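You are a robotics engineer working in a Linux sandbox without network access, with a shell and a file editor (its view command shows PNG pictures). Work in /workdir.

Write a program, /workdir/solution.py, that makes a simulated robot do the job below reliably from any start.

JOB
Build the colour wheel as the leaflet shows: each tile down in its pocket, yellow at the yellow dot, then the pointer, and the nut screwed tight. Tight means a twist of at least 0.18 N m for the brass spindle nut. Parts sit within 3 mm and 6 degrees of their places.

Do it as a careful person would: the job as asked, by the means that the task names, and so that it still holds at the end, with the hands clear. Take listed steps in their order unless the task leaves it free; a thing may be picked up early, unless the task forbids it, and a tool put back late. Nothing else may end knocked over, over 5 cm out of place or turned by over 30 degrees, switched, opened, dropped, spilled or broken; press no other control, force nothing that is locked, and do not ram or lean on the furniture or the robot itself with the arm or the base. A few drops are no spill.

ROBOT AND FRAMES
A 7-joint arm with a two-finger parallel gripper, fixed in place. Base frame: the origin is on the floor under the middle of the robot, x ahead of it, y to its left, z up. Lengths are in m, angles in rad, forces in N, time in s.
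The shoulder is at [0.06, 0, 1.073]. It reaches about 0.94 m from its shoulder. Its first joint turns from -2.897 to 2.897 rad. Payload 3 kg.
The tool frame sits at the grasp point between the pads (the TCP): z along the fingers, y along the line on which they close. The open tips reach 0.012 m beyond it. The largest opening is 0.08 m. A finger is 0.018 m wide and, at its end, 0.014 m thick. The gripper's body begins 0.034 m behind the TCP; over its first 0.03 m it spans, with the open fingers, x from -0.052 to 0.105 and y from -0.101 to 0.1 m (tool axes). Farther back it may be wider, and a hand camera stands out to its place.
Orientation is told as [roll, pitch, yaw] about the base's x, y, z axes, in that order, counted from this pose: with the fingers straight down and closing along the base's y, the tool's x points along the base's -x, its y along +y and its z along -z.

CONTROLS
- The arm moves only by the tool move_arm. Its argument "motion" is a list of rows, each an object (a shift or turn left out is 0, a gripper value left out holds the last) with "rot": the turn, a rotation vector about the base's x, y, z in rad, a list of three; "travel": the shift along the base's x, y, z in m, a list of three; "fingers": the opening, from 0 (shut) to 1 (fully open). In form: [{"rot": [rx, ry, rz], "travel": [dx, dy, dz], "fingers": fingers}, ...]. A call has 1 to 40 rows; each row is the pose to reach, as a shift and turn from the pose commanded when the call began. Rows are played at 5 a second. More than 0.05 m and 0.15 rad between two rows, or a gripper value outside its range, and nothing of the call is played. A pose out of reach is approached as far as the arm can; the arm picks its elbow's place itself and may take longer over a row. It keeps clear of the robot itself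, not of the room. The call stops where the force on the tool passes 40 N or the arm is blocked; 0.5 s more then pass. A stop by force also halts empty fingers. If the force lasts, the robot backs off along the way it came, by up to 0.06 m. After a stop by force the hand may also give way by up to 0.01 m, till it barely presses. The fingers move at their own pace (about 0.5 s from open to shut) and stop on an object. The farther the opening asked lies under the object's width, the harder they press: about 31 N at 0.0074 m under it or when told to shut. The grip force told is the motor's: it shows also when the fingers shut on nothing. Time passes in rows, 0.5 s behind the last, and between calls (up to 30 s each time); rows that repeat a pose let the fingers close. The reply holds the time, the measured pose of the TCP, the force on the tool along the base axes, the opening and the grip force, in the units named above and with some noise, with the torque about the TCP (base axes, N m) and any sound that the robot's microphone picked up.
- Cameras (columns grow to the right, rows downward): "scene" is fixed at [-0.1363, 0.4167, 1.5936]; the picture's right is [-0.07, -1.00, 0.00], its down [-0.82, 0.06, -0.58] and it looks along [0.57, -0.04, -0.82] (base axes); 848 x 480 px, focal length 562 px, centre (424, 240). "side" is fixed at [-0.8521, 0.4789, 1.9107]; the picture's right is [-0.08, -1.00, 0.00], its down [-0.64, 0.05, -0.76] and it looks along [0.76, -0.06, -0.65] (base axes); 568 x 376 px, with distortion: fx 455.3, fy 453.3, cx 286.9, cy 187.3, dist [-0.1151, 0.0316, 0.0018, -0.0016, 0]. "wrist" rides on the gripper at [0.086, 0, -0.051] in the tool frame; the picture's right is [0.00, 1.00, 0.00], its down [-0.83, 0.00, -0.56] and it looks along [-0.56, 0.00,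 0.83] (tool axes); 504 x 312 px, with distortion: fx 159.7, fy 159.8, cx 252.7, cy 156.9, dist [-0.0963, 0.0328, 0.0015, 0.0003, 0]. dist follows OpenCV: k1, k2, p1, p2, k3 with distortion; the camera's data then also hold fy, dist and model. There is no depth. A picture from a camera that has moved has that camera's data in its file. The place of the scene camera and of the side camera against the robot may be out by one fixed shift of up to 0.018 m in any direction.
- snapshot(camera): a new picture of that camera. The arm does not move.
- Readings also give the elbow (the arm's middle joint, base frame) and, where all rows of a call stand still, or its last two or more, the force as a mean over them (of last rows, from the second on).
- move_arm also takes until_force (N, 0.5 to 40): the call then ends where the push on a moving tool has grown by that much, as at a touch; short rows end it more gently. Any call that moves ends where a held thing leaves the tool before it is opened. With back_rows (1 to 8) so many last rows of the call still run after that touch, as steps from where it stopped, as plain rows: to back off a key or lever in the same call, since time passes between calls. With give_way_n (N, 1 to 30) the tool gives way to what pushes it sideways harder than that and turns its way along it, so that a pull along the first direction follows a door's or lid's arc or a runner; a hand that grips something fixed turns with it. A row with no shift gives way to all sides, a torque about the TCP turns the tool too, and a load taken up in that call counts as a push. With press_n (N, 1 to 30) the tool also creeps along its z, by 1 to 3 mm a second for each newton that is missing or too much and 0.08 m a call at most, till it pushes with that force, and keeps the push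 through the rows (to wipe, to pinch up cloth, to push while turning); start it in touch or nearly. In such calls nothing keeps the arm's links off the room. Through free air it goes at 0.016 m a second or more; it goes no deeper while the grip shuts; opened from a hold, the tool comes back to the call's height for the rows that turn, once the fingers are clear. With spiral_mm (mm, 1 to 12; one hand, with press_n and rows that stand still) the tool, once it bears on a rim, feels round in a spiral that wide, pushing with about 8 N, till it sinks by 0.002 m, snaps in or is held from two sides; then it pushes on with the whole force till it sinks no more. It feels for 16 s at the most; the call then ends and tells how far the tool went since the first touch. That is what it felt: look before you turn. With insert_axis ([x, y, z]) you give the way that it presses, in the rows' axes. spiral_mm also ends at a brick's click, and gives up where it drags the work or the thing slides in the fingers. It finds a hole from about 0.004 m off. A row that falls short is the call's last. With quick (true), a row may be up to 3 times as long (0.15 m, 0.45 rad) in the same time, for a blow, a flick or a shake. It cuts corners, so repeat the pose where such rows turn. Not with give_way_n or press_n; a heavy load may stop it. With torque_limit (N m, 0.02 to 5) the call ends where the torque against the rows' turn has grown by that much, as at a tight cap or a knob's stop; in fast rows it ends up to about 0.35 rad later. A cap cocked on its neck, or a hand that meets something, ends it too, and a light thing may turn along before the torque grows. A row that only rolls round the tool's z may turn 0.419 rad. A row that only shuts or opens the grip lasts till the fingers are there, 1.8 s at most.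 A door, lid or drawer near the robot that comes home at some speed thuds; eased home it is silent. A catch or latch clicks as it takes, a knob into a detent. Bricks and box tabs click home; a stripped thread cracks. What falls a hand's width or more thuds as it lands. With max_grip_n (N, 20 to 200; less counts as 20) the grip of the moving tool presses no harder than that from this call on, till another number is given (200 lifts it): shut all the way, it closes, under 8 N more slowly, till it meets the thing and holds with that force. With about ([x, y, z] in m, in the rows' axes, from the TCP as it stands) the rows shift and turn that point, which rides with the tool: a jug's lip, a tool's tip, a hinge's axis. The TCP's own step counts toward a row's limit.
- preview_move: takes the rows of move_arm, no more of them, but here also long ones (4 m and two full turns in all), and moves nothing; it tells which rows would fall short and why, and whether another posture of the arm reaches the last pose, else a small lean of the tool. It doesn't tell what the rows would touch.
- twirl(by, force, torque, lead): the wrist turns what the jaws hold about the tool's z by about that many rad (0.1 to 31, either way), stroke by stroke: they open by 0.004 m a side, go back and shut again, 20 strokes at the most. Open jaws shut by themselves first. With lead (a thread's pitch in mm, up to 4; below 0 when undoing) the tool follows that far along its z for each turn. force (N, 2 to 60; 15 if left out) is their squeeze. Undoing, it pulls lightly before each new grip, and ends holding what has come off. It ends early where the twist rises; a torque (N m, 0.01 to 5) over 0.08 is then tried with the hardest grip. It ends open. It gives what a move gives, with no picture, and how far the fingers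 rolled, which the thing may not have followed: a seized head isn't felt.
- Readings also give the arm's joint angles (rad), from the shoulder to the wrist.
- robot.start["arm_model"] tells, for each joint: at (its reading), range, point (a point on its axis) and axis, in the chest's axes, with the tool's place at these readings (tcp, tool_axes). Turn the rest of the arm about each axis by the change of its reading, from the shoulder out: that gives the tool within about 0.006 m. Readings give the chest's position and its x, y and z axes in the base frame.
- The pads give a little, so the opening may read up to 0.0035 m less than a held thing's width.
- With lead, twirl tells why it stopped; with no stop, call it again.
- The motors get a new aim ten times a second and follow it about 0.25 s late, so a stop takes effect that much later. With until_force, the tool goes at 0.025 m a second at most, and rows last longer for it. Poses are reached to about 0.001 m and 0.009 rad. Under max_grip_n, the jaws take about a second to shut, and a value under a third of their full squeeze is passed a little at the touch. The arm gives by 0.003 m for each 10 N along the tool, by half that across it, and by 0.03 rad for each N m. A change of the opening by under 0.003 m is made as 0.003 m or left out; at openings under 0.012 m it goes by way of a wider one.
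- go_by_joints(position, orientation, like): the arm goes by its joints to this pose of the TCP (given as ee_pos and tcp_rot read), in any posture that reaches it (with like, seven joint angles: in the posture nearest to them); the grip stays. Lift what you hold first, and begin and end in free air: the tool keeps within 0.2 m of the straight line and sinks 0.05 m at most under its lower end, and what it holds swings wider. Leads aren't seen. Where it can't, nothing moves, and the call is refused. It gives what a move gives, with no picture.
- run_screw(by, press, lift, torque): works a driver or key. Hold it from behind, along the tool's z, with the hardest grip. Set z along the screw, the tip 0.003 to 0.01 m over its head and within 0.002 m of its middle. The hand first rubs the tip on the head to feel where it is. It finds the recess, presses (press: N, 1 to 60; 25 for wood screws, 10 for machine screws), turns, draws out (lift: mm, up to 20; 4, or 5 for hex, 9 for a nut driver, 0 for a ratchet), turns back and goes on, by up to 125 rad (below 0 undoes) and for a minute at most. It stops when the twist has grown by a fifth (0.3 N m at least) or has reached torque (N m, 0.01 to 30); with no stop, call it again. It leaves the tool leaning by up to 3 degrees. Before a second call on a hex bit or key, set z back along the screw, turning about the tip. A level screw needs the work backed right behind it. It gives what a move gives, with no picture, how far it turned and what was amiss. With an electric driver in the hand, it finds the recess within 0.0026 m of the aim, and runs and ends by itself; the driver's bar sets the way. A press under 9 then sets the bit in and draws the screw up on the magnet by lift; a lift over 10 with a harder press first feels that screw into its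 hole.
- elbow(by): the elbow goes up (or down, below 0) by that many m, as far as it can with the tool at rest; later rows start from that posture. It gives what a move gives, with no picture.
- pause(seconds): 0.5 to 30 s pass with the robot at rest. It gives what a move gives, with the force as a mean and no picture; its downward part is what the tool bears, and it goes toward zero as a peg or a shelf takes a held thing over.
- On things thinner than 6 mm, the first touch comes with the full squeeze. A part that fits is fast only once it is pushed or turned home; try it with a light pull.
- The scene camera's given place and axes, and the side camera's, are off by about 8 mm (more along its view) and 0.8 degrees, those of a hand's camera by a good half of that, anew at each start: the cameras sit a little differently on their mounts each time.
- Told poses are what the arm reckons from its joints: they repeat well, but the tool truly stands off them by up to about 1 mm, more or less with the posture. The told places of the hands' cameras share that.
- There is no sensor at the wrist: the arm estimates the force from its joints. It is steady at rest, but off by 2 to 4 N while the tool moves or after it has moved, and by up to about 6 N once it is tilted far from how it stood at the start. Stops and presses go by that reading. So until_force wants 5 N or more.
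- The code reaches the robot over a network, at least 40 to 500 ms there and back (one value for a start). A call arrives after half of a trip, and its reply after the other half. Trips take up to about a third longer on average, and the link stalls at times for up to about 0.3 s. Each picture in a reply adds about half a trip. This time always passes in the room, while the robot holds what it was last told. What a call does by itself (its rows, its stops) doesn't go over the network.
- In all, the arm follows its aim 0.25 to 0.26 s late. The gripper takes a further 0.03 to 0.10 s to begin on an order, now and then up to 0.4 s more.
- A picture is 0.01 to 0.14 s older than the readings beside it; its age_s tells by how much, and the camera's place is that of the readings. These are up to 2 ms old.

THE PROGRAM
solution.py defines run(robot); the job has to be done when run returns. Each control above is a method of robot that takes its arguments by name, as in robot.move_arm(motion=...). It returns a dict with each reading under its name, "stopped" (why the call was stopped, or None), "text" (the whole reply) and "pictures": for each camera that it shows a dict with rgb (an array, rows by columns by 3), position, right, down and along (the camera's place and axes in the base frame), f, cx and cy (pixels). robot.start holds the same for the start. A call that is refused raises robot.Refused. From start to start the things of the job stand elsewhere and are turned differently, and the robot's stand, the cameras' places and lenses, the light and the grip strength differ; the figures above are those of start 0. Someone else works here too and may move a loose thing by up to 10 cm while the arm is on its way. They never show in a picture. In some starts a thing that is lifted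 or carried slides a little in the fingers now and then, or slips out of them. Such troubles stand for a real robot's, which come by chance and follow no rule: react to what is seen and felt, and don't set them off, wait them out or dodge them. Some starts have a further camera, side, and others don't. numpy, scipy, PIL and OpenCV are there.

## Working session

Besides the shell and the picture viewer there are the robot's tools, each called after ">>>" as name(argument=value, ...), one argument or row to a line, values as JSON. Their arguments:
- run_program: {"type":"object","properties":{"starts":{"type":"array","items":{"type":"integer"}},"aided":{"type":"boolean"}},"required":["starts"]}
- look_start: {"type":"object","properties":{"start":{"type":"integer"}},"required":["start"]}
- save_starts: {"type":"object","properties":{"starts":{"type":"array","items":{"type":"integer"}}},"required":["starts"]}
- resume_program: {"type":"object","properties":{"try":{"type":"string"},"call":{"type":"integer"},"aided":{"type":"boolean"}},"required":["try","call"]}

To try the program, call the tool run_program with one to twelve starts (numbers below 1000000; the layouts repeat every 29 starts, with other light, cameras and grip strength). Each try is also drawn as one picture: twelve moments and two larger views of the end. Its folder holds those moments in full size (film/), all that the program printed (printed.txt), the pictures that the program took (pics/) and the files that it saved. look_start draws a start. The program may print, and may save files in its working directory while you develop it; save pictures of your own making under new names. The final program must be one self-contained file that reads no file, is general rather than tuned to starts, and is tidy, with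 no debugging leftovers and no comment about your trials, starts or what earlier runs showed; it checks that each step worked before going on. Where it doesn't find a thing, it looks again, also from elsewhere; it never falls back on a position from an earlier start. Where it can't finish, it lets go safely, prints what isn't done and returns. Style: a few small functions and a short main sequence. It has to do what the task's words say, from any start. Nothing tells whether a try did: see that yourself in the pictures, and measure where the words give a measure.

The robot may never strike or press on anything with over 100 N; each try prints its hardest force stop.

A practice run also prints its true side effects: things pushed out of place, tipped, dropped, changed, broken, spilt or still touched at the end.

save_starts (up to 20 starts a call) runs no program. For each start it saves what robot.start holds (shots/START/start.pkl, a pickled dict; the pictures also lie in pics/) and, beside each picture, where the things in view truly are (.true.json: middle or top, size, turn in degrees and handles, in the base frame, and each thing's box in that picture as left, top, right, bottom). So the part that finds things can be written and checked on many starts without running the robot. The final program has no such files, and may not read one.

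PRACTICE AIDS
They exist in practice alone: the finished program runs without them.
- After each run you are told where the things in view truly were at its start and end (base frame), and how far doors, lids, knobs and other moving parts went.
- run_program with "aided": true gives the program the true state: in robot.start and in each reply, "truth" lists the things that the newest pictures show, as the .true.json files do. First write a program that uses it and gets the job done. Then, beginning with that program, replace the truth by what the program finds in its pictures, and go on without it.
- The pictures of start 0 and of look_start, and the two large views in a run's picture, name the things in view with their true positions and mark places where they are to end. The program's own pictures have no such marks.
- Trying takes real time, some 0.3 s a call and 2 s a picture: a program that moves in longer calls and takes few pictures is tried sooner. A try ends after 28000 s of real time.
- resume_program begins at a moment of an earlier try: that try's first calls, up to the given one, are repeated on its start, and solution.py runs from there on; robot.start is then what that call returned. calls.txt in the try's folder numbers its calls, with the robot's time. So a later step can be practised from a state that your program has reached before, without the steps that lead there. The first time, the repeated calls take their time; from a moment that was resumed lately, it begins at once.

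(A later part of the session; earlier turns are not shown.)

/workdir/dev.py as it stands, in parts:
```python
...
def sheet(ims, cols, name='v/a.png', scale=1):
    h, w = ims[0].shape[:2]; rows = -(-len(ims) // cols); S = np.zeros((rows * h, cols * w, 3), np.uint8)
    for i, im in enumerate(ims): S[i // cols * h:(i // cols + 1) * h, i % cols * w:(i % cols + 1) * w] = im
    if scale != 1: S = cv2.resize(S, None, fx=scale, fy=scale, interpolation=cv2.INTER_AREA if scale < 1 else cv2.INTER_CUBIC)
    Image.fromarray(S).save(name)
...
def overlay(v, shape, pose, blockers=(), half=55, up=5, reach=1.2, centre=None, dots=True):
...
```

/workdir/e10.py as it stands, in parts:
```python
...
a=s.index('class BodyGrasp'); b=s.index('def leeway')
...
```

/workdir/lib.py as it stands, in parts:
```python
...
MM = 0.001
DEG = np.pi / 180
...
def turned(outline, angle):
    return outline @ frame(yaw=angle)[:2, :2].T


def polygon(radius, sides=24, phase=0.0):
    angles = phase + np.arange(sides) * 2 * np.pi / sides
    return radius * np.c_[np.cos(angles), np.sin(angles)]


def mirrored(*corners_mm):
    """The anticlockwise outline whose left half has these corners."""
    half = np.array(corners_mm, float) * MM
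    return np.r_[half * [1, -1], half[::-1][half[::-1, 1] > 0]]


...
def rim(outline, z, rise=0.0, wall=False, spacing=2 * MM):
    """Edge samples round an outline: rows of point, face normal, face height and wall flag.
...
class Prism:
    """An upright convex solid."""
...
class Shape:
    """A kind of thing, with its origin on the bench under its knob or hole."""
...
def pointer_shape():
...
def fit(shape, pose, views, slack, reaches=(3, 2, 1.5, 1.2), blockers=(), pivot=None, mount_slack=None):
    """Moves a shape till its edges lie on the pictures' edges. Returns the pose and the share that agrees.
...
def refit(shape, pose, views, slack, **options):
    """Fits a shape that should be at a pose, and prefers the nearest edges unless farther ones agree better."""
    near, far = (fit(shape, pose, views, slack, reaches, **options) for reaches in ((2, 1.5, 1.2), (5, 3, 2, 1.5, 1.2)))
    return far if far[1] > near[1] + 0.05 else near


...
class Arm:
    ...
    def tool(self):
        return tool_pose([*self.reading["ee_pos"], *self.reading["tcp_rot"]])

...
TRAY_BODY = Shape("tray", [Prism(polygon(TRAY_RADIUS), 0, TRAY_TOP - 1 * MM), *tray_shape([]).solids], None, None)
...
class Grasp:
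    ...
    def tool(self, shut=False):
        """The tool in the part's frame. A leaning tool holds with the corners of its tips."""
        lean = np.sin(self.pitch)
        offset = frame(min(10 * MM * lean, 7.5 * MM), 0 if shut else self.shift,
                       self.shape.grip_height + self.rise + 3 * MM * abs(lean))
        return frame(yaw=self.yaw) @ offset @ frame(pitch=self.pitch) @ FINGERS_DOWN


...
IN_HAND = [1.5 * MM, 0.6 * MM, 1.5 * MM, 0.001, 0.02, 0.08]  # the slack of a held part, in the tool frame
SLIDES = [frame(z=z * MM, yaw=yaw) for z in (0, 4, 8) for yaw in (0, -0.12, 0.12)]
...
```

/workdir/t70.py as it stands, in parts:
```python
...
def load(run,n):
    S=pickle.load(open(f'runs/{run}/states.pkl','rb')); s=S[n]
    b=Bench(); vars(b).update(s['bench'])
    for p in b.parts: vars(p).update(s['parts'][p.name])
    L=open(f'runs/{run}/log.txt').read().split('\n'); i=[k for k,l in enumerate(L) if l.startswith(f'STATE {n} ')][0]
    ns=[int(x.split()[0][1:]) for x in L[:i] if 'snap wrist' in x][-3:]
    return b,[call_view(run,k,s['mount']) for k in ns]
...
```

```bash
cd /workdir && cat src/f_work.py src/z_debug.py
```

```text
# ---------------------------------------------------------------- handling the parts

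IN_HAND = [1.5 * MM, 0.6 * MM, 1.5 * MM, 0.001, 0.02, 0.08]  # the slack of a held part, in the tool frame
SLIDES = [frame(z=z * MM, yaw=yaw) for z in (0, 4, 8) for yaw in (0, -0.12, 0.12)]
SWINGS = [frame(z=8 * MM, pitch=side * swing) @ frame(z=z * MM)
          for z in (-4, 0) for side in (-1, 1) for swing in (0.3, 0.5, 0.7, 0.9)]
SEATED = [0.6 * MM, 0.6 * MM, 2 * MM, 0.04, 0.04, 0.03]
PROPPED = [frame(0, 0, 3 * MM, *lean) for lean in polygon(0.16, 6)]  # how a tile may miss its seat
MISFITS = {"pointer": [frame(yaw=yaw * DEG) for yaw in range(-60, 60, 5)],
           "nut": [frame(z=z * MM, yaw=yaw * DEG) for z in (0, 4, 8) for yaw in (0, 10, 20)]}
NUT_TORQUE = 0.31  # N m: well over what counts as tight, but short of turning the tray
SQUARE_KNOB = 11.8 * MM  # the most that the fingers read on one
MAX_ATTEMPTS = 26


def is_home(bench, part, pose):
    miss, corners = inverse(bench.tray @ part.seat) @ pose, part.shape.corners()
    turn = wrap(heading(miss), 2 * np.pi / part.shape.symmetry)
    return (np.linalg.norm(miss[:3, 3]) < 2.3 * MM and (apply(miss, corners) - corners)[:, 2].max() < 3 * MM
            and (abs(turn) < 4 * DEG or part.shape.kind == "nut"))


def seen_at_seat(bench, part, views):
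    """The pose at which the pictures show a part in its seat or propped up on it, or None."""
    seat = bench.tray @ part.seat
    blockers = bench.blockers(seat, part) + [(TRAY_BODY, bench.tray)]
    fits = [fit(part.shape, seat, views, SEATED, blockers=blockers)]
    if fits[0][1] < 0.75:
        fits += [fit(part.shape, seat @ offset, views, 1.5 * np.array(SEATED), blockers=blockers)
                 for offset in MISFITS.get(part.shape.kind, PROPPED)]
    pose, agreement = max(fits, key=lambda fitted: fitted[1] + 0.12 * is_home(bench, part, fitted[0]))
    colour = body_colour(views, part.shape, pose)
    is_bare_wood = abs(colour[0] - WOOD_HUE) < 10 and colour[1] < 0.52
    if agreement > 0.58 and (part.shape.kind not in POCKETS or colour_error(part, colour) < 1 and not is_bare_wood):
        return pose


def seen_home(bench, part, views):
    pose = seen_at_seat(bench, part, views)
    return pose is not None and is_home(bench, part, pose)


def look_closely(arm, bench, part):
    """Looks for a lost part round the place where it was last known to be."""
    views, poses = look_around(arm, bench, part.pose[:, 3]), []
    if distance(part.pose, bench.tray) < TRAY_RADIUS:
        track_tray(bench, views)
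        if (pose := seen_at_seat(bench, part, views)) is not None:
            if part.shape.kind != "nut" and is_home(bench, part, pose):
                return bench.seat(part)
            poses.append(pose)
    if not poses or part.shape.kind in POCKETS:
        identify(bench, [views], part.pose, 0.14)
        if part.lost and len(part.sought) % 4 and (pose := find_askew(bench, part, views)) is not None:
            poses.append(pose)
    if part.lost and poses:
        part.pose, part.lost = poses[-1], False


def search(arm, bench, part):
    """Looks for a lost part close by, then over the whole bench. If that fails, another place is next."""
    is_placed = part.pose is not None
    part.sought.append(part.pose if is_placed else bench.tray)
    if is_placed:
        look_closely(arm, bench, part)
    if part.lost:
        aside = (len(part.sought) % 3 - 1) * 0.15 * unit(np.cross(UP, bench.tray[:3, 3] - SHOULDER))
        take_stock(bench, survey(arm, bench, bench.tray[:3, 3] + aside))
    if part.lost:
        count = len(part.sought)
        part.pose = bench.tray @ part.seat if count % 2 else part.sought[count // 2 - 1]
        raise Trouble(f"the {part.name} was not found")


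def confirm_place(arm, bench, part):
    """Measures the part under the hand again, since someone may have moved it."""
    expected, view = part.pose, arm.look()
    pose, agreement = refit(part.shape, expected, [view], LYING)
    part.lost = agreement < 0.75
    if part.lost:
        identify(bench, [[view]], expected, 0.14)
    if part.lost and agreement < 0.5:
        raise Trouble(f"the {part.name} is no longer where it was")
    if part.pose is expected:
        part.pose, part.lost = pose, False
    turn = wrap(heading(part.pose) - heading(expected), 2 * np.pi / part.shape.symmetry)
    part.pose = part.pose @ frame(yaw=heading(expected) + turn - heading(part.pose))
    if distance(part.pose, expected) > 5 * MM or abs(turn) > 10 * DEG and part.shape.kind != "nut":
        raise Trouble(f"the {part.name} has moved")


def check_knob(arm, bench, part):
    """Neighbours in colour differ in their knobs. A square one is the narrower, which tells of a mix-up."""
    twins = [other for other in bench.loose() if other.shape.kind == part.shape.kind and other.shape.flats]
    if twins and not part.shape.flats and arm.opening < SQUARE_KNOB:
        twin = min(twins, key=lambda other: abs(wrap(other.hue - part.hue, 360)))
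        part.pose, part.lost, twin.pose, twin.lost = twin.pose, twin.lost, part.pose, False
        raise Trouble(f"what was taken for the {part.name} is the {twin.name}")


def pick(arm, bench, part, grasp):
    part.tried.append(grasp.yaw)
    travel(arm, bench, raised(stance_of(part.pose @ grasp.tool()), PICK_HOVER), grasp.opening())
    if bench.lies_flat(part):
        confirm_place(arm, bench, part)
    part.lost, part.seated = True, False
    for height in (30 * MM, 0):
        stance = raised(stance_of(part.pose @ grasp.tool(), arm.aim[5]), height)
        arm.move(stance, until_force=TOUCH)
        if not arm.arrived(stance):
            raise Trouble(f"the hand met something on its way down to the {part.name}")
    arm.grip(0)
    least, most = grasp.widths()
    if not least < arm.opening < most:
        raise Trouble(f"the fingers shut to {arm.opening / MM:.1f} mm, which is not the {part.name}")
    is_upright = bench.lies_flat(part) and grasp.pitch == 0
    if is_upright:
        check_knob(arm, bench, part)
    bench.held, bench.grip, part.lost = part, inverse(arm.tool) @ part.pose, False
    bench.grip[1, 3] = bench.jaws_middle + inverse(grasp.tool(shut=True))[1, 3]
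    bench.grip_is_sure = is_upright and arm.opening < part.shape.grip_width + 1.2 * MM
    arm.go(raised(arm.aim, PICK_HOVER), step=0.02)
    if arm.opening < EMPTY:
        raise Trouble(f"the {part.name} did not come along")


def measure_grip(arm, bench, view):
    """Measures how the held part sits in the fingers, since it may have slid or swung."""
    def measure(shift):
        return refit(bench.held.shape, arm.tool @ shift @ bench.grip, [view], IN_HAND,
                     blockers=[(TRAY_BODY, bench.tray)], pivot=arm.tool)

    pose, agreement = measure(np.eye(4))
    for shifts, margin in ((SLIDES, 0.08), (SWINGS, 0.18)):
        if agreement < 0.8:
            shifted = max(map(measure, shifts), key=lambda fitted: fitted[1])
            if shifted[1] > max(agreement, 0.6) + margin:
                pose, agreement = shifted
    if agreement < 0.5:
        bench.grip_is_sure = False
        return
    bench.grip = inverse(arm.tool) @ pose
    if bench.grip_is_sure:
        bench.jaws_middle += 0.3 * (bench.grip[1, 3] - bench.jaws_middle)


def draw_off(arm):
    arm.grip(arm.opening + RELEASE_GAP)
    arm.go(raised(arm.aim, PLACE_HOVER), step=0.02)


def let_go(arm, bench):
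    part, bench.held = bench.held, None
    part.pose, part.lost = arm.tool @ bench.grip, True
    draw_off(arm)


def put_down(arm, bench):
    """Lays the held part on a free spot of the bench, from where it can be taken afresh."""
    part, grip, others = bench.held, release_grip(bench.held.shape, bench.grip), bench.others
    pose = free_spot(bench, grip, arm.tool, arm.opening)
    stance, is_flat = stance_of(pose @ inverse(grip)), grip is bench.grip
    bench.others = np.r_[others, [pose[:3, 3]]]  # if this fails, the spot will not be chosen again
    travel(arm, bench, raised(stance, PICK_HOVER))
    arm.go(raised(stance, 35 * MM), step=0.02)
    arm.move(raised(stance, -3 * MM), step=3 * MM, until_force=TOUCH)
    if arm.stance[2] > stance[2] + 18 * MM:
        raise Trouble(f"the spot for the {part.name} is not free")
    let_go(arm, bench)
    bench.others, part.pose, part.lost = others, pose, not is_flat


def make_room(arm, bench, part):
    """Puts aside a neighbour that keeps a part from being picked up."""
    def gap(other):
        return np.linalg.norm(apply(other.pose, other.shape.edges[:, :3])[:, :2] - part.pose[:2, 3], axis=1).min()

    for other in lying_over(bench, part) or sorted(bench.lying(part), key=gap)[:4]:
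        if gap(other) < 70 * MM and not lying_over(bench, other) and (grasp := any_grasp(bench, other)):
            part.lost = True
            pick(arm, bench, other, grasp)
            return put_down(arm, bench)
    raise Trouble(f"the {part.name} is out of reach")


def bring_to_seat(arm, bench):
    """Holds the part over its seat and returns the stance at which it would be home."""
    part = bench.held
    travel(arm, bench, raised(stance_of(bench.tray @ part.seat @ inverse(bench.grip)), PLACE_HOVER))
    view = arm.look()
    measure_grip(arm, bench, view)
    track_tray(bench, [view], [(part.shape, arm.tool @ bench.grip)])
    if not fits_to_seat(bench):
        raise Trouble(f"the {part.name} has shifted in the fingers")
    stance = stance_of(bench.tray @ part.seat @ inverse(bench.grip), arm.aim[5])
    arm.go(raised(stance, PLACE_HOVER - 3 * MM))
    return stance


def ease_in(arm, stance, mouth):
    """Lowers the held part into a fit that begins `mouth` above the stance, feeling for it where it catches."""
    arm.go(raised(stance, mouth + 4 * MM), step=0.02)
    stages = [(height, 1.2 * MM) for height in np.arange(mouth - 3 * MM, 1 * MM, -4 * MM)] + [(-1 * MM, 3.5 * MM)]
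    for height, allowed in stages:
        arm.move(raised(stance, height), step=2 * MM)
        if arm.stance[2] - arm.aim[2] > allowed:
            arm.play([arm.aim] * 5, press_n=8, spiral_mm=3)
            return


def insert(arm, bench):
    """Sets the held tile into its pocket, or the pointer onto the spindle."""
    part = bench.held
    mouth = TRAY_TOP - POCKET_FLOOR if part.shape.kind in POCKETS else SPINDLE_TOP - SPINDLE_SHOULDER
    ease_in(arm, bring_to_seat(arm, bench), mouth)
    let_go(arm, bench)
    views = [arm.look()]
    track_tray(bench, views)
    if not seen_home(bench, part, views):
        raise Trouble(f"the {part.name} does not seem to sit right")
    bench.seat(part)


def resists(arm):
    """Takes hold of the nut and tries to turn it on. A tight one stops the wrist, or the fingers ride over its corners."""
    loose = arm.opening
    arm.grip(0)
    width = arm.opening
    stopped = arm.play(arm.aim - np.outer(np.arange(1, 21), 0.01 * np.eye(6)[5]), torque_limit=NUT_TORQUE)
    is_tight = "torque" in (stopped or "") or abs(arm.opening - width) > 0.5 * MM
    arm.grip(loose)
    return is_tight


def tighten(arm, bench, nut, height):
    """Turns the nut between the fingers down the spindle till it is tight. The tool should then be at this height."""
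    bench.held, nut.pose, nut.lost = None, bench.tray @ nut.seat, True
    for count in range(6):
        should_be_tight = "torque" in (arm.twirl(25, torque=NUT_TORQUE) or "") or count > 3
        arm.move(raised(arm.aim, min(0, height + 3 * MM - arm.aim[2])), until_force=TOUCH)
        if tight := should_be_tight and resists(arm):
            break
    draw_off(arm)
    views = look_around(arm, bench, bench.tray[:, 3])
    track_tray(bench, views)
    if not (tight and seen_home(bench, nut, views)):
        raise Trouble("the nut has not gone home")
    bench.seat(nut)


def rework(arm, bench, nut):
    """Goes on with a nut that is on the spindle. One that keeps resisting is taken off again."""
    grasp = Grasp(nut.shape, 0, 0, 0, 16 * MM, 0)
    stance = polar_stance(bearing(nut.pose[:, 3]), radius(nut.pose[:, 3]), (nut.pose @ grasp.tool())[2, 3], 0, 0.8)
    nut.lost = True
    travel(arm, bench, raised(stance, PLACE_HOVER), grasp.opening())
    if arm.move(stance, until_force=TOUCH):
        raise Trouble("the hand met something on its way down to the nut")
    if len(nut.sought) % 3:
        tighten(arm, bench, nut, (bench.tray @ nut.seat @ grasp.tool())[2, 3])
    elif any(arm.twirl(-25) for _ in range(4)) and abs(arm.opening - nut.shape.grip_width) < 3 * MM:
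        bench.held, bench.grip, bench.grip_is_sure, nut.lost = nut, inverse(grasp.tool()), False, False
        arm.go(raised(arm.aim, PLACE_HOVER), step=0.02)
    else:
        raise Trouble("the nut did not come off")


def screw_on(arm, bench):
    """Sets the held nut on the spindle and turns it tight."""
    nut, stance = bench.held, bring_to_seat(arm, bench)
    ease_in(arm, raised(stance, THREAD_LENGTH), SPINDLE_TOP - nut.seat[2, 3] - THREAD_LENGTH)
    tighten(arm, bench, nut, stance[2])


def advance(arm, bench, part):
    """Takes a part one stage further toward its seat, from wherever it is."""
    if part.lost:
        return search(arm, bench, part)
    if bench.held is None and part.shape.kind == "nut" and distance(part.pose, bench.tray) < 4 * MM:
        return rework(arm, bench, part)
    if bench.held is None:
        grasp = bench.lies_flat(part) and direct_grasp(bench, part, part.pose) or any_grasp(bench, part)
        if grasp is None or lying_over(bench, part):
            return make_room(arm, bench, part)
        pick(arm, bench, part, grasp)
    if not fits_to_seat(bench):
        put_down(arm, bench)
    elif part.shape.kind == "nut":
        screw_on(arm, bench)
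    else:
        insert(arm, bench)


def recover(arm, bench):
    """Gets the hand clear after a stage that failed."""
    if bench.held is not None and arm.opening < EMPTY:
        bench.held.pose, bench.held.lost, bench.held = bench.under(arm.tool @ bench.grip), True, None
    if arm.aim[2] < bench.height + 0.12:
        if bench.held is None and arm.reading["finger_force"] > 5:
            arm.grip(arm.opening + RELEASE_GAP)
        arm.move(raised(arm.aim, bench.height + 0.125 - arm.aim[2]), step=0.02)


def next_part(bench):
    """The most pressing part that is not seated, or None.

    Strays come first, then the steps in their order. A stubborn stray once lets the rest of its step go ahead.
    """
    def rank(part):
        if part.pose is None:
            return 2, part.step, np.inf
        urgency = 0 if part is bench.held else 1 if bench.is_stray(part) and part.attempts != 8 else 2
        return urgency, part.step, part.attempts // 4, not bench.is_stray(part), radius(part.pose[:, 3])

    return min((part for part in bench.parts if not part.seated), key=rank, default=None)


def inspect(arm, bench):
    """Looks the wheel over and marks what is not home after all."""
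    views = look_around(arm, bench, bench.tray[:, 3])
    track_tray(bench, views)
    for part in bench.parts:
        if part.seated and not seen_home(bench, part, views):
            print(f"the {part.name} does not seem to sit right")
            part.seated, part.lost = False, True


def build(arm, bench):
    """Seats the parts. Before the pointer covers the tiles, and after any trouble since, they are looked over."""
    in_doubt = True
    while part := next_part(bench):
        if part.attempts >= MAX_ATTEMPTS:
            raise Trouble(f"the {part.name} could not be put in its place")
        part.attempts += 1
        try:
            if in_doubt and part.shape.kind not in POCKETS and bench.held is None and not part.lost:
                inspect(arm, bench)
                in_doubt = False
            else:
                in_doubt |= part.shape.kind in POCKETS
                advance(arm, bench, part)
        except Trouble as trouble:
            print(f"{trouble}; trying again")
            in_doubt = True
            recover(arm, bench)


def withdraw(arm, bench):
    """Lays down what is still held and takes the hand clear."""
    try:
        if bench.held is not None:
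            put_down(arm, bench)
        arm.go(raised(arm.aim, max(0, bench.height + 0.2 - arm.aim[2])))
    except Trouble as trouble:
        print(trouble)


def run(robot):
    arm, bench = Arm(robot), Bench()
    try:
        explore(arm, bench)
        build(arm, bench)
    except Trouble as trouble:
        print(f"Stopping: {trouble}")
    withdraw(arm, bench)
    left = [part.name for part in bench.parts if not part.seated]
    print("Not done: " + ", ".join(left) if left else "The colour wheel is built and the nut is tight.")


# ---- development instrumentation
import time as _time, pickle as _pickle, traceback as _tb
_log = None
_state = {}
def note(text):
    global _log
    if _log is None: _log = open("log.txt", "w")
    print(text, file=_log, flush=True)
def show(pose):
    return f"{(pose[:3, 3] * 1000).round(1).tolist()} {np.degrees(Rotation.from_matrix(pose[:3, :3]).as_euler('xyz')).round(1).tolist()}"
def _wrap(name, after):
    f = globals()[name]
    def g(*a, **k):
        t = _time.process_time(); r = f(*a, **k); after(r, _time.process_time() - t, *a, **k); return r
    globals()[name] = g
_run = run
class _Spy:
    def __init__(self, robot): self._r, self.n = robot, 0
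    def __getattr__(self, name):
        f = getattr(self._r, name)
        if not callable(f) or isinstance(f, type): return f
        def g(**k):
            self.n += 1; r = f(**k)
            extra = {a: b for a, b in r.items() if a not in ('stopped','text','time','ee_pos','tcp_rot','force','torque','width','finger_force','joint angles','elbow','chest position','chest axes','pictures','mean force','taken') and not a.startswith('joints allow')}
            if 'spiral_mm' in k: note(f"SPIRAL {r['stopped']}")
            if name == 'snapshot': note(f"#{self.n} snap {k['camera']}")
            else: note(f"#{self.n} {name} {len(k.get('motion', []))} {({a: b for a, b in k.items() if a != 'motion'}) or ''} t={r['time']} p={r['ee_pos']} r={r['tcp_rot']} F={r['force']} Tz={r['torque'][2]} w={r['width']} q={np.round(r['joint angles'], 2).tolist()} {'STOP ' + r['stopped'] if r['stopped'] else ''} {extra or ''}")
            return r
        return g
def run(robot):
    t = _time.time(); spy = _Spy(robot); last = {}
    def fitted(r, dt, shape, pose, views, *a, **k):
        last['fit'] = r
        if k.get('blockers') is not None and len(a) and a[0] is SEATED: last['home'] = r
        if len(views) < 5 and not last.get('quiet') and a[0] is LYING: note(f"  fit {shape.kind} ag={r[1]:.2f} d={show(inverse(pose) @ r[0])}")
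    _wrap("fit", fitted)
    _wrap("refit", lambda r, dt, *a, **k: last.setdefault('refits', []).append(r))
    _wrap("direct_grasp", lambda r, dt, bench, part, pose: note(f"PLAN {part.name} {show(pose)} {r and (round(r.yaw / DEG), r.shift)} {dt:.1f}s"))
    _wrap("any_grasp", lambda r, dt, bench, part: note(f"FETCH {part.name} r={radius(part.pose[:, 3]):.3f} {r and (type(r).__name__, round(r.yaw / DEG), round(r.pitch / DEG), r.shift, round(r.play, 3), r.rise, [round(float(x), 1) for x in lean_and_skew(inverse(r.tool()))])} {dt:.1f}s"))
    _wrap("free_spot", lambda r, dt, *a: note(f"SPOT {show(r)} {dt:.1f}s"))
    def quiet(name):
        f = globals()[name]
        def g(*a, **k):
            last['quiet'] = True
            try: return f(*a, **k)
            finally: last['quiet'] = False
        globals()[name] = g
    quiet("sightings"); quiet("find_askew")
    _wrap("sightings", lambda r, dt, bench, shape, *a: r and note(f"  seen {shape.kind} {dt:.1f}s " + "; ".join(f"{(s.pose[:2, 3] * 1000).round().astype(int).tolist()} q={s.quality:.2f} h{s.colour[0]:.0f} s{s.colour[1]:.2f}" for s in r)))
    _wrap("find_askew", lambda r, dt, bench, part, views: note(f"ASKEW {part.name} {None if r is None else show(inverse(bench.tray) @ r)} {dt:.0f}s"))
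    _wrap("seen_at_seat", lambda r, dt, bench, part, views: note(f"HOME? {part.name} {'Y' if r is not None and is_home(bench, part, r) else 'N'} {last['home'][1]:.2f} {show(inverse(bench.tray @ part.seat) @ last['home'][0])}"))
    _grip = measure_grip
    def grip(arm, bench, view):
        before = bench.grip; last['refits'] = []; last['quiet'] = True; _grip(arm, bench, view); last['quiet'] = False
        note(f"GRIP {bench.held.name} {last['refits'][0][1]:.2f}/{max(r[1] for r in last['refits']):.2f} {show(bench.grip @ inverse(before))}")
    globals()['measure_grip'] = grip
    _wrap("travel", lambda r, dt, *a: dt > 2 and note(f"SLOWROUTE {dt:.0f}s"))
    _wrap("resists", lambda r, dt, arm: note(f"NUT resists {r} z={arm.stance[2]:.4f}"))
    _track = track_tray
    def track(bench, *a):
        before = bench.tray; last['quiet'] = True
        try: _track(bench, *a)
        finally: last['quiet'] = False
        d = inverse(before) @ bench.tray
        note(("TRAY" if np.linalg.norm(d[:3, 3]) > 1.5 * MM or abs(heading(d)) > DEG else "  tray") + f" {show(d)}")
    globals()['track_tray'] = track
    def saved(r, dt, arm, bench, *a):
        note(f"EXPLORED tray {show(bench.tray)} mount {show(arm.mount)} missing {[p.name for p in bench.parts if p.lost]} {dt:.1f}s")
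        _pickle.dump((bench.tray, arm.mount, bench.others, {p.name: p.pose for p in bench.parts}), open("bench.pkl", "wb"))
    _wrap("explore", saved)
    _wrap("pick", lambda r, dt, arm, bench, part, grasp: note(f"PICKED {part.name} {np.degrees([grasp.yaw, grasp.pitch]).round().tolist()} {grasp.shift} w={arm.opening}"))
    _init = Trouble.__init__
    def init(self, text): _init(self, text); note(f"TROUBLE {text}")
    Trouble.__init__ = init
    _advance, states = advance, {}
    def adv(arm, bench, part):
        _state['bench'] = bench
        states[spy.n] = dict(aim=arm.aim.copy(), mount=arm.mount, part=part.name, held=bench.held and bench.held.name,
                             bench={k: v for k, v in vars(bench).items() if k not in ('parts', 'held')},
                             parts={p.name: {k: (list(v) if k in ('tried', 'sought') else v) for k, v in vars(p).items() if k != 'shape'} for p in bench.parts})
        _pickle.dump(states, open("states.pkl", "wb"))
        note(f"STATE {spy.n} {part.name} try {part.attempts}")
        _advance(arm, bench, part)
    globals()['advance'] = adv
    if 'RESUME' in globals():
        def restored(arm, bench):
            import base64; s = _pickle.loads(base64.b64decode(RESUME))
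            arm.aim, arm.mount = s['aim'], s['mount']; vars(bench).update(s['bench'])
            bench.parts = [p for p in bench.parts if p.name in s['parts']]
            for p in bench.parts:
                vars(p).update(s['parts'][p.name]); p.attempts = min(p.attempts, 1)
                if p.name == s['held']: bench.held = p
        globals()['explore'] = restored
    if 'inject' in globals(): inject(spy)
    try: _run(spy)
    finally: note(f"END real {_time.time() - t:.0f}s cpu {_time.process_time():.0f}s")
```

```bash
cd /workdir && cat dev.py t87.py t101.py t95.py sm.sh lg.sh dl.sh ed.py
```

```text
import glob, json, os, pickle, time, sys
from lib import *
from PIL import Image
MOUNT = np.eye(4); MOUNT[:3, :3] = Rotation.from_matrix(np.c_[[0, 1, 0], [-0.829, 0, -0.559], [-0.559, 0, 0.829]]).as_matrix(); MOUNT[:3, 3] = 0.086, 0, -0.051
def picture(path):
    d = json.load(open(path[:-4] + '.json')); d['rgb'] = np.array(Image.open(path).convert('RGB'))
    for k in ('position', 'right', 'down', 'along'): d[k] = np.array(d[k])
    return d
def view(path, mount=np.eye(4), opening=0.08):
    v = View(picture(path), mount)
    if 'wrist' in path: v.tool = v.told @ inverse(MOUNT); v.opening = opening
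    v.path = path
    return v
def wrist(run, **k): return [view(p, **k) for p in sorted(glob.glob(f'runs/{run}/pics/*_wrist.png'))]
def sheet(ims, cols, name='v/a.png', scale=1):
    h, w = ims[0].shape[:2]; rows = -(-len(ims) // cols); S = np.zeros((rows * h, cols * w, 3), np.uint8)
    for i, im in enumerate(ims): S[i // cols * h:(i // cols + 1) * h, i % cols * w:(i % cols + 1) * w] = im
    if scale != 1: S = cv2.resize(S, None, fx=scale, fy=scale, interpolation=cv2.INTER_AREA if scale < 1 else cv2.INTER_CUBIC)
    Image.fromarray(S).save(name)
def truth(start): 
    out = {}
    for f in glob.glob(f'shots/{start % 29}/pics/*.true.json'):
        for t in json.load(open(f))['things']: out[t['name']] = t
    return out
def overlay(v, shape, pose, blockers=(), half=55, up=5, reach=1.2, centre=None, dots=True):
    c = v.project(apply(pose, np.array([0, 0, 0.012]))) if centre is None else np.array(centre, float)
    M = np.array([[up, 0, up * (half - c[0])], [0, up, up * (half - c[1])]])
    im = cv2.warpAffine(v.rgb, M, (2 * half * up, 2 * half * up), flags=cv2.INTER_CUBIC)
    if dots:
        pts, normals, edge, found = find_edges(v, shape, pose, reach, blockers)
        px = v.project(apply(pose, pts)); miss = ((px - edge) * normals).sum(1)
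        for p, m, f in zip(px, miss, found):
            q = (M @ np.r_[p, 1]).round().astype(int)
            cv2.circle(im, tuple(map(int, q)), 2, (0, 255, 0) if f and abs(m) < 0.6 else (255, 0, 0) if f else (255, 255, 255), -1)
    return im
def run_state(run):
    tray, mount, others, poses = pickle.load(open(f'runs/{run}/bench.pkl', 'rb'))
    b = Bench(); b.tray = tray; b.others = others
    for p in b.parts: p.pose = poses[p.name]
    return b, mount
def call_view(run, n, mount, opening=None):
    import re
    snaps = []; w = 0
    for l in open(f'runs/{run}/log.txt'):
        if l[0] == '#' and ' w=' in l: w = float(re.search(r' w=([-\d.e]+)', l)[1])
        if l[0] == '#' and 'snap wrist' in l: snaps.append((int(l.split()[0][1:]), w))
    files = sorted(glob.glob(f'runs/{run}/pics/*_wrist.png'), key=lambda f: int(os.path.basename(f).split('_')[0]))[1:]
    i = [s[0] for s in snaps].index(n)
    return view(files[i], mount, snaps[i][1] if opening is None else opening)
def survey_views(run, mount):
    return [view(f, mount, 0) for f in sorted(glob.glob(f'runs/{run}/pics/*_wrist.png'), key=lambda f: int(os.path.basename(f).split('_')[0]))[1:19]]
def plot_map(b, size=640):
    im=np.full((size,size,3),255,np.uint8); c=b.tray[:2,3]
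    P=lambda p:(int(size/2-(p[1]-c[1])/1.3*size),int(size/2-(p[0]-c[0])/1.3*size))
    for p in b.others[np.argsort(b.others[:,2])]:
        h=p[2]-b.height; col=cv2.applyColorMap(np.uint8([[min(255,h/0.3*255)]]),cv2.COLORMAP_JET)[0,0][::-1]
        cv2.circle(im,P(p),1,tuple(int(x) for x in (col if h>LOW_THING else (190,190,190))),-1)
    cv2.circle(im,P(c),int(TRAY_RADIUS/1.3*size),(0,0,0),1); cv2.circle(im,P(SHOULDER),6,(0,0,0),-1)
    for p in b.parts:
        if p.pose is not None:
            o=apply(p.pose,np.c_[p.shape.solids[0].outline,np.zeros(len(p.shape.solids[0].outline))])
            col=cv2.cvtColor(np.uint8([[[(p.hue or 0)/2,255,220]]]),cv2.COLOR_HSV2RGB)[0,0]
            cv2.fillConvexPoly(im,np.int32([P(q) for q in o]),tuple(int(x) for x in col))
    return im
def records(run):
    b,m=run_state(run); out=[]
    for d in pickle.load(open(f'runs/{run}/data.pkl','rb')):
        t=d['told']; v=View(dict(rgb=d['rgb'],f=d['focus'][0],fy=d['focus'][1],cx=d['centre'][0],cy=d['centre'][1],dist=d['lens'],right=t[:3,0],down=t[:3,1],along=t[:3,2],position=t[:3,3]),m,d['tool'],d['opening'])
        d['view']=v; d['p']=[p for p in b.parts if p.name==d['part']][0]; out.append(d)
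    return b,m,out
def six(p): return np.r_[p[:3,3]*1000,np.degrees(Rotation.from_matrix(p[:3,:3]).as_euler('xyz'))]

def drops(run):
    b,m=run_state(run); out=[]
    for d in pickle.load(open(f'runs/{run}/drops.pkl','rb')):
        vs=[]
        for e in d['views']:
            t=e['told']; vs.append(View(dict(rgb=e['rgb'],f=e['focus'][0],fy=e['focus'][1],cx=e['centre'][0],cy=e['centre'][1],dist=e['lens'],right=t[:3,0],down=t[:3,1],along=t[:3,2],position=t[:3,3]),m,e['tool'],e['opening']))
        d['views']=vs; out.append(d)
    return out
def state(run,n):
    S=pickle.load(open(f'runs/{run}/states.pkl','rb')); s=S[n]
    b=Bench(); vars(b).update(s['bench']); b.parts=[p for p in b.parts if p.name in s['parts']]
    for p in b.parts: vars(p).update(s['parts'][p.name])
    b.held=next((p for p in b.parts if p.name==s['held']),None)
    return b,[p for p in b.parts if p.name==s['part']][0],s
def after(run,word,k=0):
    """state and three views after the k-th log line that starts with word"""
    L=open(f'runs/{run}/log.txt').read().split('\n'); i=[j for j,l in enumerate(L) if l.startswith(word)][k]
    ns=[int(x.split()[1]) for x in L[i:] if x.startswith('STATE')]; b,part,s=state(run,ns[0])
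    return b,part,[call_view(run,int(x.split()[0][1:]),s['mount']) for x in [x for x in L[i:] if 'snap wrist' in x][:3]],ns
from dev import *
def snaps_after(run,n,k): return [int(l.split()[0][1:]) for l in open(f'runs/{run}/log.txt') if 'snap wrist' in l and int(l.split()[0][1:])>n][:k]
def trial(run,n,snaps):
    b,part,s=state(run,n); vs=[call_view(run,n,s['mount']) for n in snaps]; t0=b.tray
    track_tray(b,vs); print(run,n,six(inverse(t0)@b.tray).round(1)[[0,1,5]],len(b.open_pockets()),[p.name for p in b.parts if p.pose is not None and distance(p.pose,b.tray)<0.11 and not seen_home(b,p,vs)])
    return b,part,vs
trial('025_start35',228,snaps_after('025_start35',228,3))
for n in (533,545,588,600,720): trial('025_start42',n,snaps_after('025_start42',n,3))
run='025_start39'
S=pickle.load(open(f'runs/{run}/states.pkl','rb')); n=min(k for k in S if k>=294)
b,part,vs=trial(run,n,snaps_after(run,n,3)); print(part.name,part.colour)
part.hue=part.colour[0]
print(six(inverse(b.tray@part.seat)@seen_at_seat(b,part,vs)).round(1))
p=find_askew(b,part,vs); print(p is not None and six(inverse(b.tray@part.seat)@p).round(1))
from t95 import *
data=[]
for run in sorted(d.split('/')[1] for d in glob.glob('runs/02[69]_*/states.pkl')):
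  for l,b,v in cases(run):
    if 'pointer' in l: data.append((run,l,b.grip,b.tray,v))
pickle.dump(data,open('pointer_views.pkl','wb')); print(len(data))
ims=[]
for run,l,g,tray,v in data[:40:4][:6]:
    im=(255*(v.rgb[95:265,167:337]/255.)**0.5).astype(np.uint8); ims.append(cv2.resize(im,None,fx=2.4,fy=2.4,interpolation=cv2.INTER_CUBIC))
sheet(ims,3)
from dev import *
import re
def cases(run):
    L=open(f'runs/{run}/log.txt').read().split('\n')
    for i,l in enumerate(L):
        if l.startswith('GRIP'):
            n=int(L[i-1].split()[0][1:]); st=[int(x.split()[1]) for x in L[:i] if x.startswith('STATE')][-1]
            pk=[x for x in L[:i] if x.startswith('PICKED')][-1]; yaw,pitch=eval(re.search(r'\[.*\]',pk)[0])
            b,part,s=state(run,st); part=[p for p in b.parts if l.startswith('GRIP '+p.name)][0]
            b.held=part; b.grip=inverse(Grasp(part.shape,yaw*DEG,pitch*DEG,0,0,0).tool(shut=True)); b.grip[1,3]+=b.jaws_middle; b.grip_is_sure=True
            yield l,b,call_view(run,n,s['mount'])
if __name__=='__main__':
  for l,b,v in cases('026_start62'):
    if 'vermilion' in l:
        for dz in (0,4,8):
            for p in (-0.75,-0.5,-0.25,0,0.25,0.5,0.75):
                g=frame(z=8*MM,pitch=p)@frame(z=(dz-8)*MM)@b.grip
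                pose,ag=refit(b.held.shape,v.tool@g,[v],[2.5*MM,0.6*MM,2*MM,0.001,0.1,0.08],blockers=[(TRAY_BODY,b.tray)],pivot=v.tool)
                print(dz,p,round(ag,2),show(inverse(v.tool)@pose@inverse(b.grip)))
# usage: sm.sh run : one line per pick
grep -E "^(EXPLORED|TROUBLE|END|SPIRAL|HOME|GRIP|PICKED|ASKEW|NUT|SPOT|DRAG)" runs/$1/log.txt | sed -E 's/ tile//; s/stopped in row [0-9]+: //; s/; the commanded pose.*//; s/, / /g; s/^(GRIP|HOME\?|ASKEW) [a-z]+ (kite|triangle|ring)/\1/; s/it sank and bears again or is held from two sides/ok/; s/np.float64//g' | cut -c1-110 | awk '/^PICKED|^EXPL/{printf "\n"} {printf "%s | ", $0}' | cut -c1-${2:-420}
# usage: lg.sh run from to : compact log
sed -n "/^#$2 /,/^#$3 /p" runs/$1/log.txt | sed -e 's/ q=\[[^]]*\]//' -e 's/np.float64//g' -e 's/move_arm/mv/' | cut -c1-${4:-190}
# drops digest
grep -E "^(DROP|TROUBLE|END|ASKEW|FETCH|GIVEUP|HOME\? .* N|SPOT)" runs/$1/log.txt | grep -v "left the tool" | sed -E 's/ tile//; s/stopped in row [0-9]+: //; s/; the commanded pose.*//; s/, / /g; s/np.float64//g; s/^(ASKEW|FETCH|HOME\?) [a-z]+ (kite|triangle|ring)/\1/; s/TROUBLE the [a-z]+ (kite|triangle|ring)/T/' | cut -c1-100 | awk '/^DROP/{printf "\n"} {printf "%s | ", $0}' | cut -c1-${2:-420}
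A,B,C,D,P,F,Z=['/workdir/src/'+n+'.py' for n in ('a_geometry','b_vision','c_arm','d_bench','e_plan','f_work','z_debug')]
def sub(f,a,b):
    s=open(f).read(); assert a in s,(f,a); open(f,'w').write(s.replace(a,b,1))
def redef(f,name,text):
    """replace a top-level def"""
    import re
    s=open(f).read(); m=re.search(r'^def '+name+r'\(.*?(?=^\n\n\S|\Z)',s,re.S|re.M); assert m,name
    open(f,'w').write(s[:m.start()]+text.strip('\n')+'\n'+s[m.end():])
```

```bash
cd /workdir && rm -f v/a.png && cat > t102.py <<'E'
from dev import *
data=pickle.load(open('pointer_views.pkl','rb'))
sh=pointer_shape(); ims=[]
for run,l,g,tray,v in data[::4][:6]:
    pose,ag=refit(sh,v.tool@g,[v],IN_HAND,blockers=[(TRAY_BODY,tray)],pivot=v.tool)
    print(run,l,round(ag,2))
    rgb=v.rgb; v.rgb=(255*(rgb/255.)**0.6).astype(np.uint8)
    ims.append(overlay(v,sh,pose,[(TRAY_BODY,tray)],half=75,up=3)); v.rgb=rgb
sheet(ims,3)
E
python3 t102.py
```

```text
026_start54 GRIP pointer 0.64/0.64 [1.8, 0.6, -0.8] [-0.0, 0.2, -0.1] 0.63
026_start59 GRIP pointer 0.62/0.62 [1.6, 0.6, -1.3] [-0.0, 0.3, 0.0] 0.67
026_start64 GRIP pointer 0.73/0.73 [0.0, -0.1, -0.5] [-0.0, -0.2, 0.5] 0.8
029_start65 GRIP pointer 0.46/0.57 [0.0, 0.0, 0.0] [-0.0, 0.0, 0.0] 0.52
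029_start67 GRIP pointer 0.59/0.67 [2.4, -0.2, -1.4] [-0.0, 0.5, -0.2] 0.6
029_start80 GRIP pointer 0.67/0.67 [-0.3, -0.2, -0.0] [0.0, -0.6, -0.3] 0.68
```

View /workdir/v/a.png

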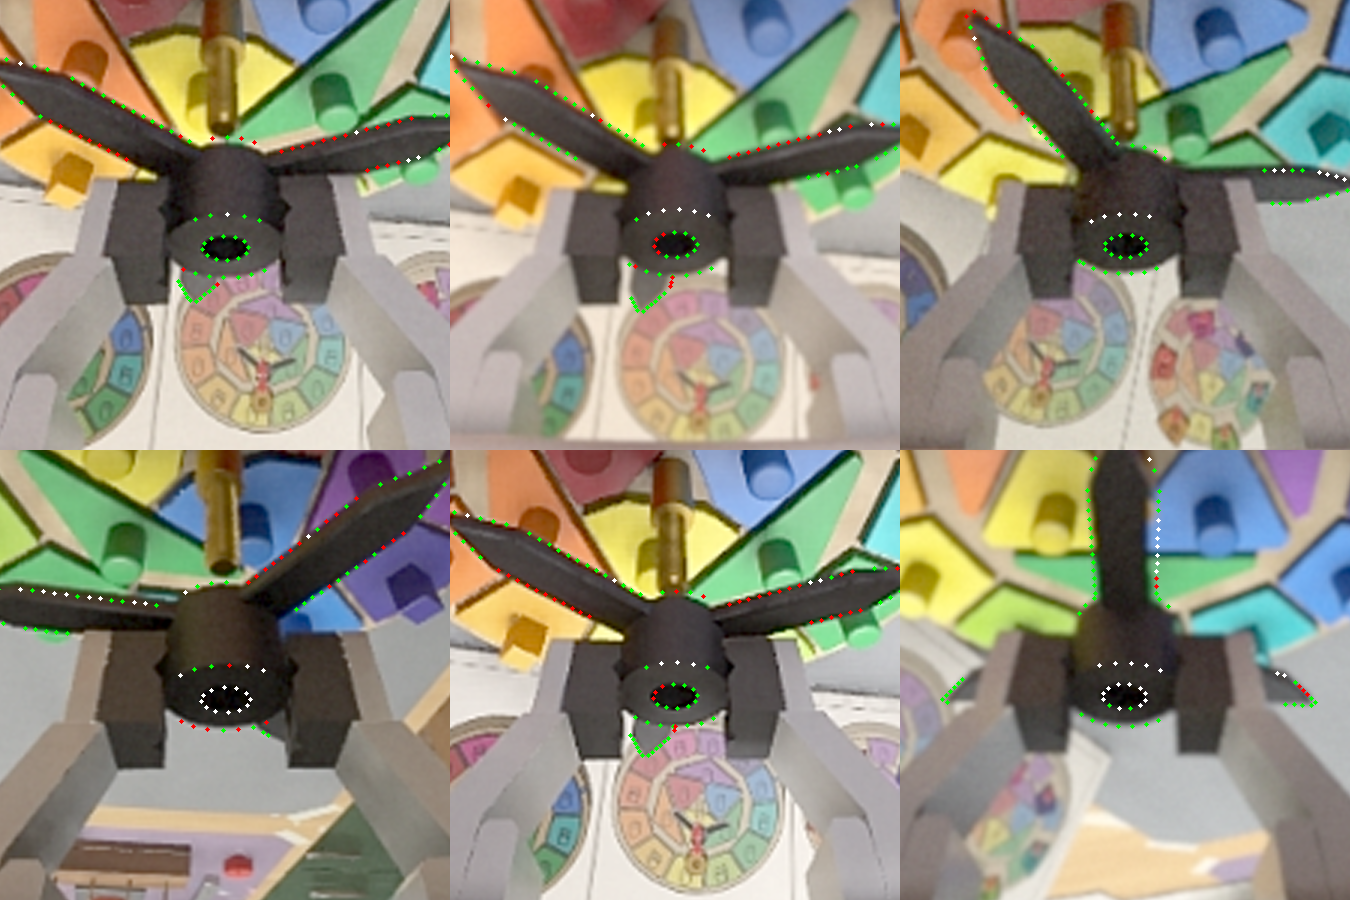

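```bash
cd /workdir && cat > t103.py <<'E'
from dev import *
data=pickle.load(open('pointer_views.pkl','rb'))
def mk(p):
    w0,x1,w1,x2,z,r,ht,hole=p
    hub = Prism(polygon(r * MM), 0, ht*MM)
    arm = mirrored((9.5, w0), (x1, w1), (x2, 0))
    arms = [Prism(turned(arm, k * 120 * DEG), 0.8 * MM, z * MM) for k in range(3)]
    key = np.vstack([rim(a.outline, a.high) for a in arms])
    key = key[np.hypot(key[:, 0], key[:, 1]) > 14 * MM]
    edges = np.vstack([hub.edges(), key, rim(polygon(hole * MM, 12), ht*MM)])
    return Shape("pointer", [hub, *arms], edges, key, 3, 0, 20.5 * MM, 18 * MM)
p=np.array([5.9,40,5.9,54.6,3,10.9,16.6,4.3])
sh=mk(p); poses=[]
for run,l,g,tray,v in data:
    poses.append(max((refit(sh,v.tool@s@g,[v],IN_HAND,blockers=[(TRAY_BODY,tray)],pivot=v.tool) for s in SLIDES[:6]),key=lambda f:f[1])[0])
def score(p,upd=False):
    sh=mk(p); a=[]
    for i,(run,l,g,tray,v) in enumerate(data):
        q,ag=fit(sh,poses[i],[v],IN_HAND,(2,1.5,1.2),blockers=[(TRAY_BODY,tray)],pivot=v.tool); a.append(ag)
        if upd: poses[i]=q
    return np.mean(a)
best=score(p,True); print(best)
for step in (0.5,0.3,0.15):
  for rep in range(2):
    for i in range(len(p)):
        for s in (-1,1):
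            while True:
                q=p.copy(); q[i]+=s*step*(3 if i==1 else 1); sc=score(q)
                if sc>best+0.001: p,best=q,sc
                else: break
    best=score(p,True); print(step,p.round(2),round(best,3),flush=True)
E
time python3 t103.py
```

```text
0.6939123337037201
0.5 [ 6.4 40.   5.9 54.1  3.  10.9 16.6  4.8] 0.715
0.5 [ 6.4 40.   5.9 54.1  3.  10.9 16.6  4.8] 0.718
0.3 [ 6.4 40.   5.9 53.8  3.  10.9 16.6  4.5] 0.724
0.3 [ 6.4 40.   5.9 53.8  3.  10.9 16.6  4.5] 0.716
0.15 [ 6.4  40.45  6.05 53.8   3.   10.9  16.6   4.5 ] 0.727
0.15 [ 6.4  40.45  6.05 53.8   3.   10.9  16.6   4.5 ] 0.72
real	0m25.420s
user	0m25.426s
sys	0m0.184s
```

```bash
cd /workdir && for r in runs/02[69]_*; do grep -E "^(GRIP|SPIRAL|HOME|TROUBLE|PICKED)" $r/log.txt | awk -v r=$r '/^PICKED pointer/{on=1} /^PICKED nut/{on=0} on&&!/HOME\? .* tile/{printf "%s | ", $0} END{print ""}' | sed -E 's/stopped in row [0-9]+: //; s/; the commanded pose[^|]*//; s/it sank and bears again or is held from two sides/ok/; s/pointer //g; s/, / /g' | cut -c1-330; done; cat t97.py
```

```text
PICKED [97.0 30.0] 0.028 w=0.0203 | PICKED [10.0 0.0] 0 w=0.0207 | GRIP 0.64/0.64 [1.8 0.6 -0.8] [-0.0 0.2 -0.1] | SPIRAL it sank and bears again or is held from two sides| HOME? Y 0.84 [-0.3 0.5 0.4] [0.6 -0.1 0.4] | 
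PICKED [10.0 0.0] 0 w=0.0198 | GRIP 0.58/0.59 [1.8 0.1 -1.6] [-0.0 -0.0 -0.5] | SPIRAL it sank and bears again or is held from two sides| HOME? Y 0.71 [-0.1 -0.0 0.2] [0.7 0.1 0.4] | 
PICKED [60.0 0.0] 0 w=0.0205 | GRIP 0.72/0.72 [-0.3 0.1 -0.2] [-0.0 -0.4 -0.3] | HOME? Y 0.70 [0.1 -0.2 -0.7] [0.3 1.0 0.5] | 

PICKED [30.0 0.0] 0 w=0.0205 | GRIP 0.79/0.79 [-0.1 0.3 0.1] [-0.0 -0.0 0.5] | HOME? Y 0.80 [0.3 -0.2 0.4] [0.1 0.6 0.3] | 
PICKED [315.0 -30.0] 0 w=0.0202 | PICKED [10.0 0.0] 0 w=0.0208 | GRIP 0.62/0.62 [1.6 0.6 -1.3] [-0.0 0.3 0.0] | SPIRAL it sank and bears again or is held from two sides| HOME? Y 0.73 [0.1 -0.3 0.9] [-0.3 0.3 0.5] | 
PICKED [105.0 40.0] 0 w=0.0203 | PICKED [20.0 0.0] 0 w=0.0211 | GRIP 0.71/0.71 [0.6 0.2 -1.1] [0.0 -0.4 0.1] | HOME? Y 0.72 [0.2 0.2 0.5] [0.2 0.1 0.5] | 
PICKED [22.0 -30.0] 0.028 w=0.0199 | PICKED [60.0 0.0] 0 w=0.0206 | GRIP 0.81/0.81 [-0.3 -0.3 -0.8] [-0.0 -0.7 0.1] | HOME? Y 0.71 [0.5 -0.1 -0.5] [0.2 0.5 -0.7] | 

PICKED [338.0 -30.0] 0 w=0.0209 | PICKED [20.0 0.0] 0 w=0.0209 | GRIP 0.76/0.77 [1.4 0.2 -0.2] [0.0 -0.6 0.8] | HOME? Y 0.78 [0.1 0.1 0.7] [0.1 0.4 1.0] | 
PICKED [105.0 40.0] 0.028 w=0.0198 | PICKED [30.0 0.0] 0 w=0.0212 | GRIP 0.73/0.73 [0.0 -0.1 -0.5] [-0.0 -0.2 0.5] | HOME? Y 0.76 [0.1 0.4 0.0] [-0.0 0.7 0.4] | 
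PICKED [40.0 0.0] 0 w=0.02 | GRIP 0.64/0.66 [-0.8 0.4 -0.1] [-0.0 -0.2 0.2] | HOME? Y 0.76 [0.2 -0.0 -1.0] [0.2 0.6 0.7] | 
PICKED [30.0 0.0] 0 w=0.0202 | GRIP 0.88/0.88 [0.3 0.2 -0.8] [-0.0 -0.0 0.3] | HOME? Y 0.82 [-0.2 0.7 0.5] [0.3 0.3 1.4] | 
PICKED [60.0 0.0] 0.028 w=0.02 | GRIP 0.44/0.62 [-0.0 0.0 0.0] [-0.0 0.0 -0.0] | TROUBLE the has shifted in the fingers | PICKED [100.0 0.0] 0 w=0.0209 | GRIP 0.46/0.57 [0.0 0.0 0.0] [-0.0 0.0 0.0] | TROUBLE the has shifted in the fingers | PICKED [290.0 0.0] 0 w=0.02 | GRIP 0.65/0.65 [0.2 0.2 -0.4] [-0.0 -0.4 2.2] | HOME? Y 0.7
PICKED [100.0 0.0] 0.028 w=0.0205 | GRIP 0.33/0.51 [-0.0 0.0 0.0] [-0.0 0.0 -0.0] | TROUBLE the has shifted in the fingers | PICKED [20.0 0.0] 0 w=0.0198 | GRIP 0.51/0.68 [0.3 -0.4 -0.4] [0.0 0.4 2.1] | SPIRAL it sank and bears again or is held from two sides| HOME? Y 0.69 [-0.2 -0.1 -0.5] [0.2 -0.2 1.6] | 
PICKED [10.0 0.0] 0 w=0.0199 | GRIP 0.59/0.67 [2.4 -0.2 -1.4] [-0.0 0.5 -0.2] | SPIRAL it sank and bears again or is held from two sides| HOME? Y 0.82 [0.1 -0.6 0.4] [0.1 0.4 1.2] | 
PICKED [30.0 0.0] 0.028 w=0.0211 | GRIP 0.82/0.82 [-0.5 0.3 -0.4] [-0.0 0.5 1.2] | HOME? Y 0.76 [0.3 -0.5 -0.5] [0.7 0.7 1.6] | 
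PICKED [30.0 0.0] 0 w=0.0203 | GRIP 0.80/0.80 [0.5 0.3 -0.1] [0.0 -0.2 0.5] | HOME? Y 0.73 [0.1 0.6 0.4] [-0.0 0.2 0.4] | 
PICKED [30.0 0.0] 0 w=0.0204 | GRIP 0.78/0.86 [-0.4 0.6 -0.3] [-0.0 -0.4 1.2] | HOME? Y 0.80 [0.2 0.1 -0.0] [0.2 0.5 -0.1] | 
PICKED [60.0 0.0] 0 w=0.0204 | GRIP 0.67/0.67 [-0.3 -0.2 -0.0] [0.0 -0.6 -0.3] | HOME? Y 0.70 [0.0 0.0 -0.2] [-0.6 -0.1 -0.5] | 
PICKED [68.0 -30.0] 0 w=0.0207 | PICKED [110.0 0.0] 0 w=0.021 | GRIP 0.60/0.61 [1.9 -0.6 -1.2] [0.0 0.4 0.1] | HOME? Y 0.78 [-0.1 0.2 0.5] [-0.1 -0.5 -0.3] | 
PICKED [10.0 0.0] 0 w=0.0198 | GRIP 0.56/0.56 [1.9 0.1 -1.1] [-0.0 -0.0 -0.3] | SPIRAL it sank and bears again or is held from two sides| HOME? Y 0.73 [0.1 -0.4 0.3] [0.3 0.2 0.8] | 
PICKED [60.0 0.0] 0 w=0.0203 | GRIP 0.71/0.71 [-0.3 -0.3 -0.2] [-0.0 -0.5 -0.4] | HOME? Y 0.65 [0.0 -0.2 -0.4] [0.4 1.2 -0.3] | 
PICKED [150.0 35.0] 0.028 w=0.0207 | PICKED [50.0 0.0] 0 w=0.0207 | GRIP 0.73/0.73 [-1.7 0.5 0.4] [-0.0 -0.5 0.4] | SPIRAL it sank and bears again or is held from two sides| HOME? Y 0.75 [0.1 -0.0 -0.6] [0.2 0.6 -0.1] | 
from t95 import *
import types
for run in sys.argv[1:]:
  for l,b,v in cases(run):
    first=float(re.search(r' ([0-9.]+)/',l)[1])
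    if first>0.8: continue
    g=b.grip; t=time.time(); measure_grip(types.SimpleNamespace(tool=v.tool),b,v)
    d=six(b.grip@inverse(g))
    if abs(d[2])>2.5 or abs(d[4])>3 or not b.grip_is_sure: print(run,l[5:],'->',d.round(1),b.grip_is_sure,round(time.time()-t,1))
    else: print('.',end='')
```

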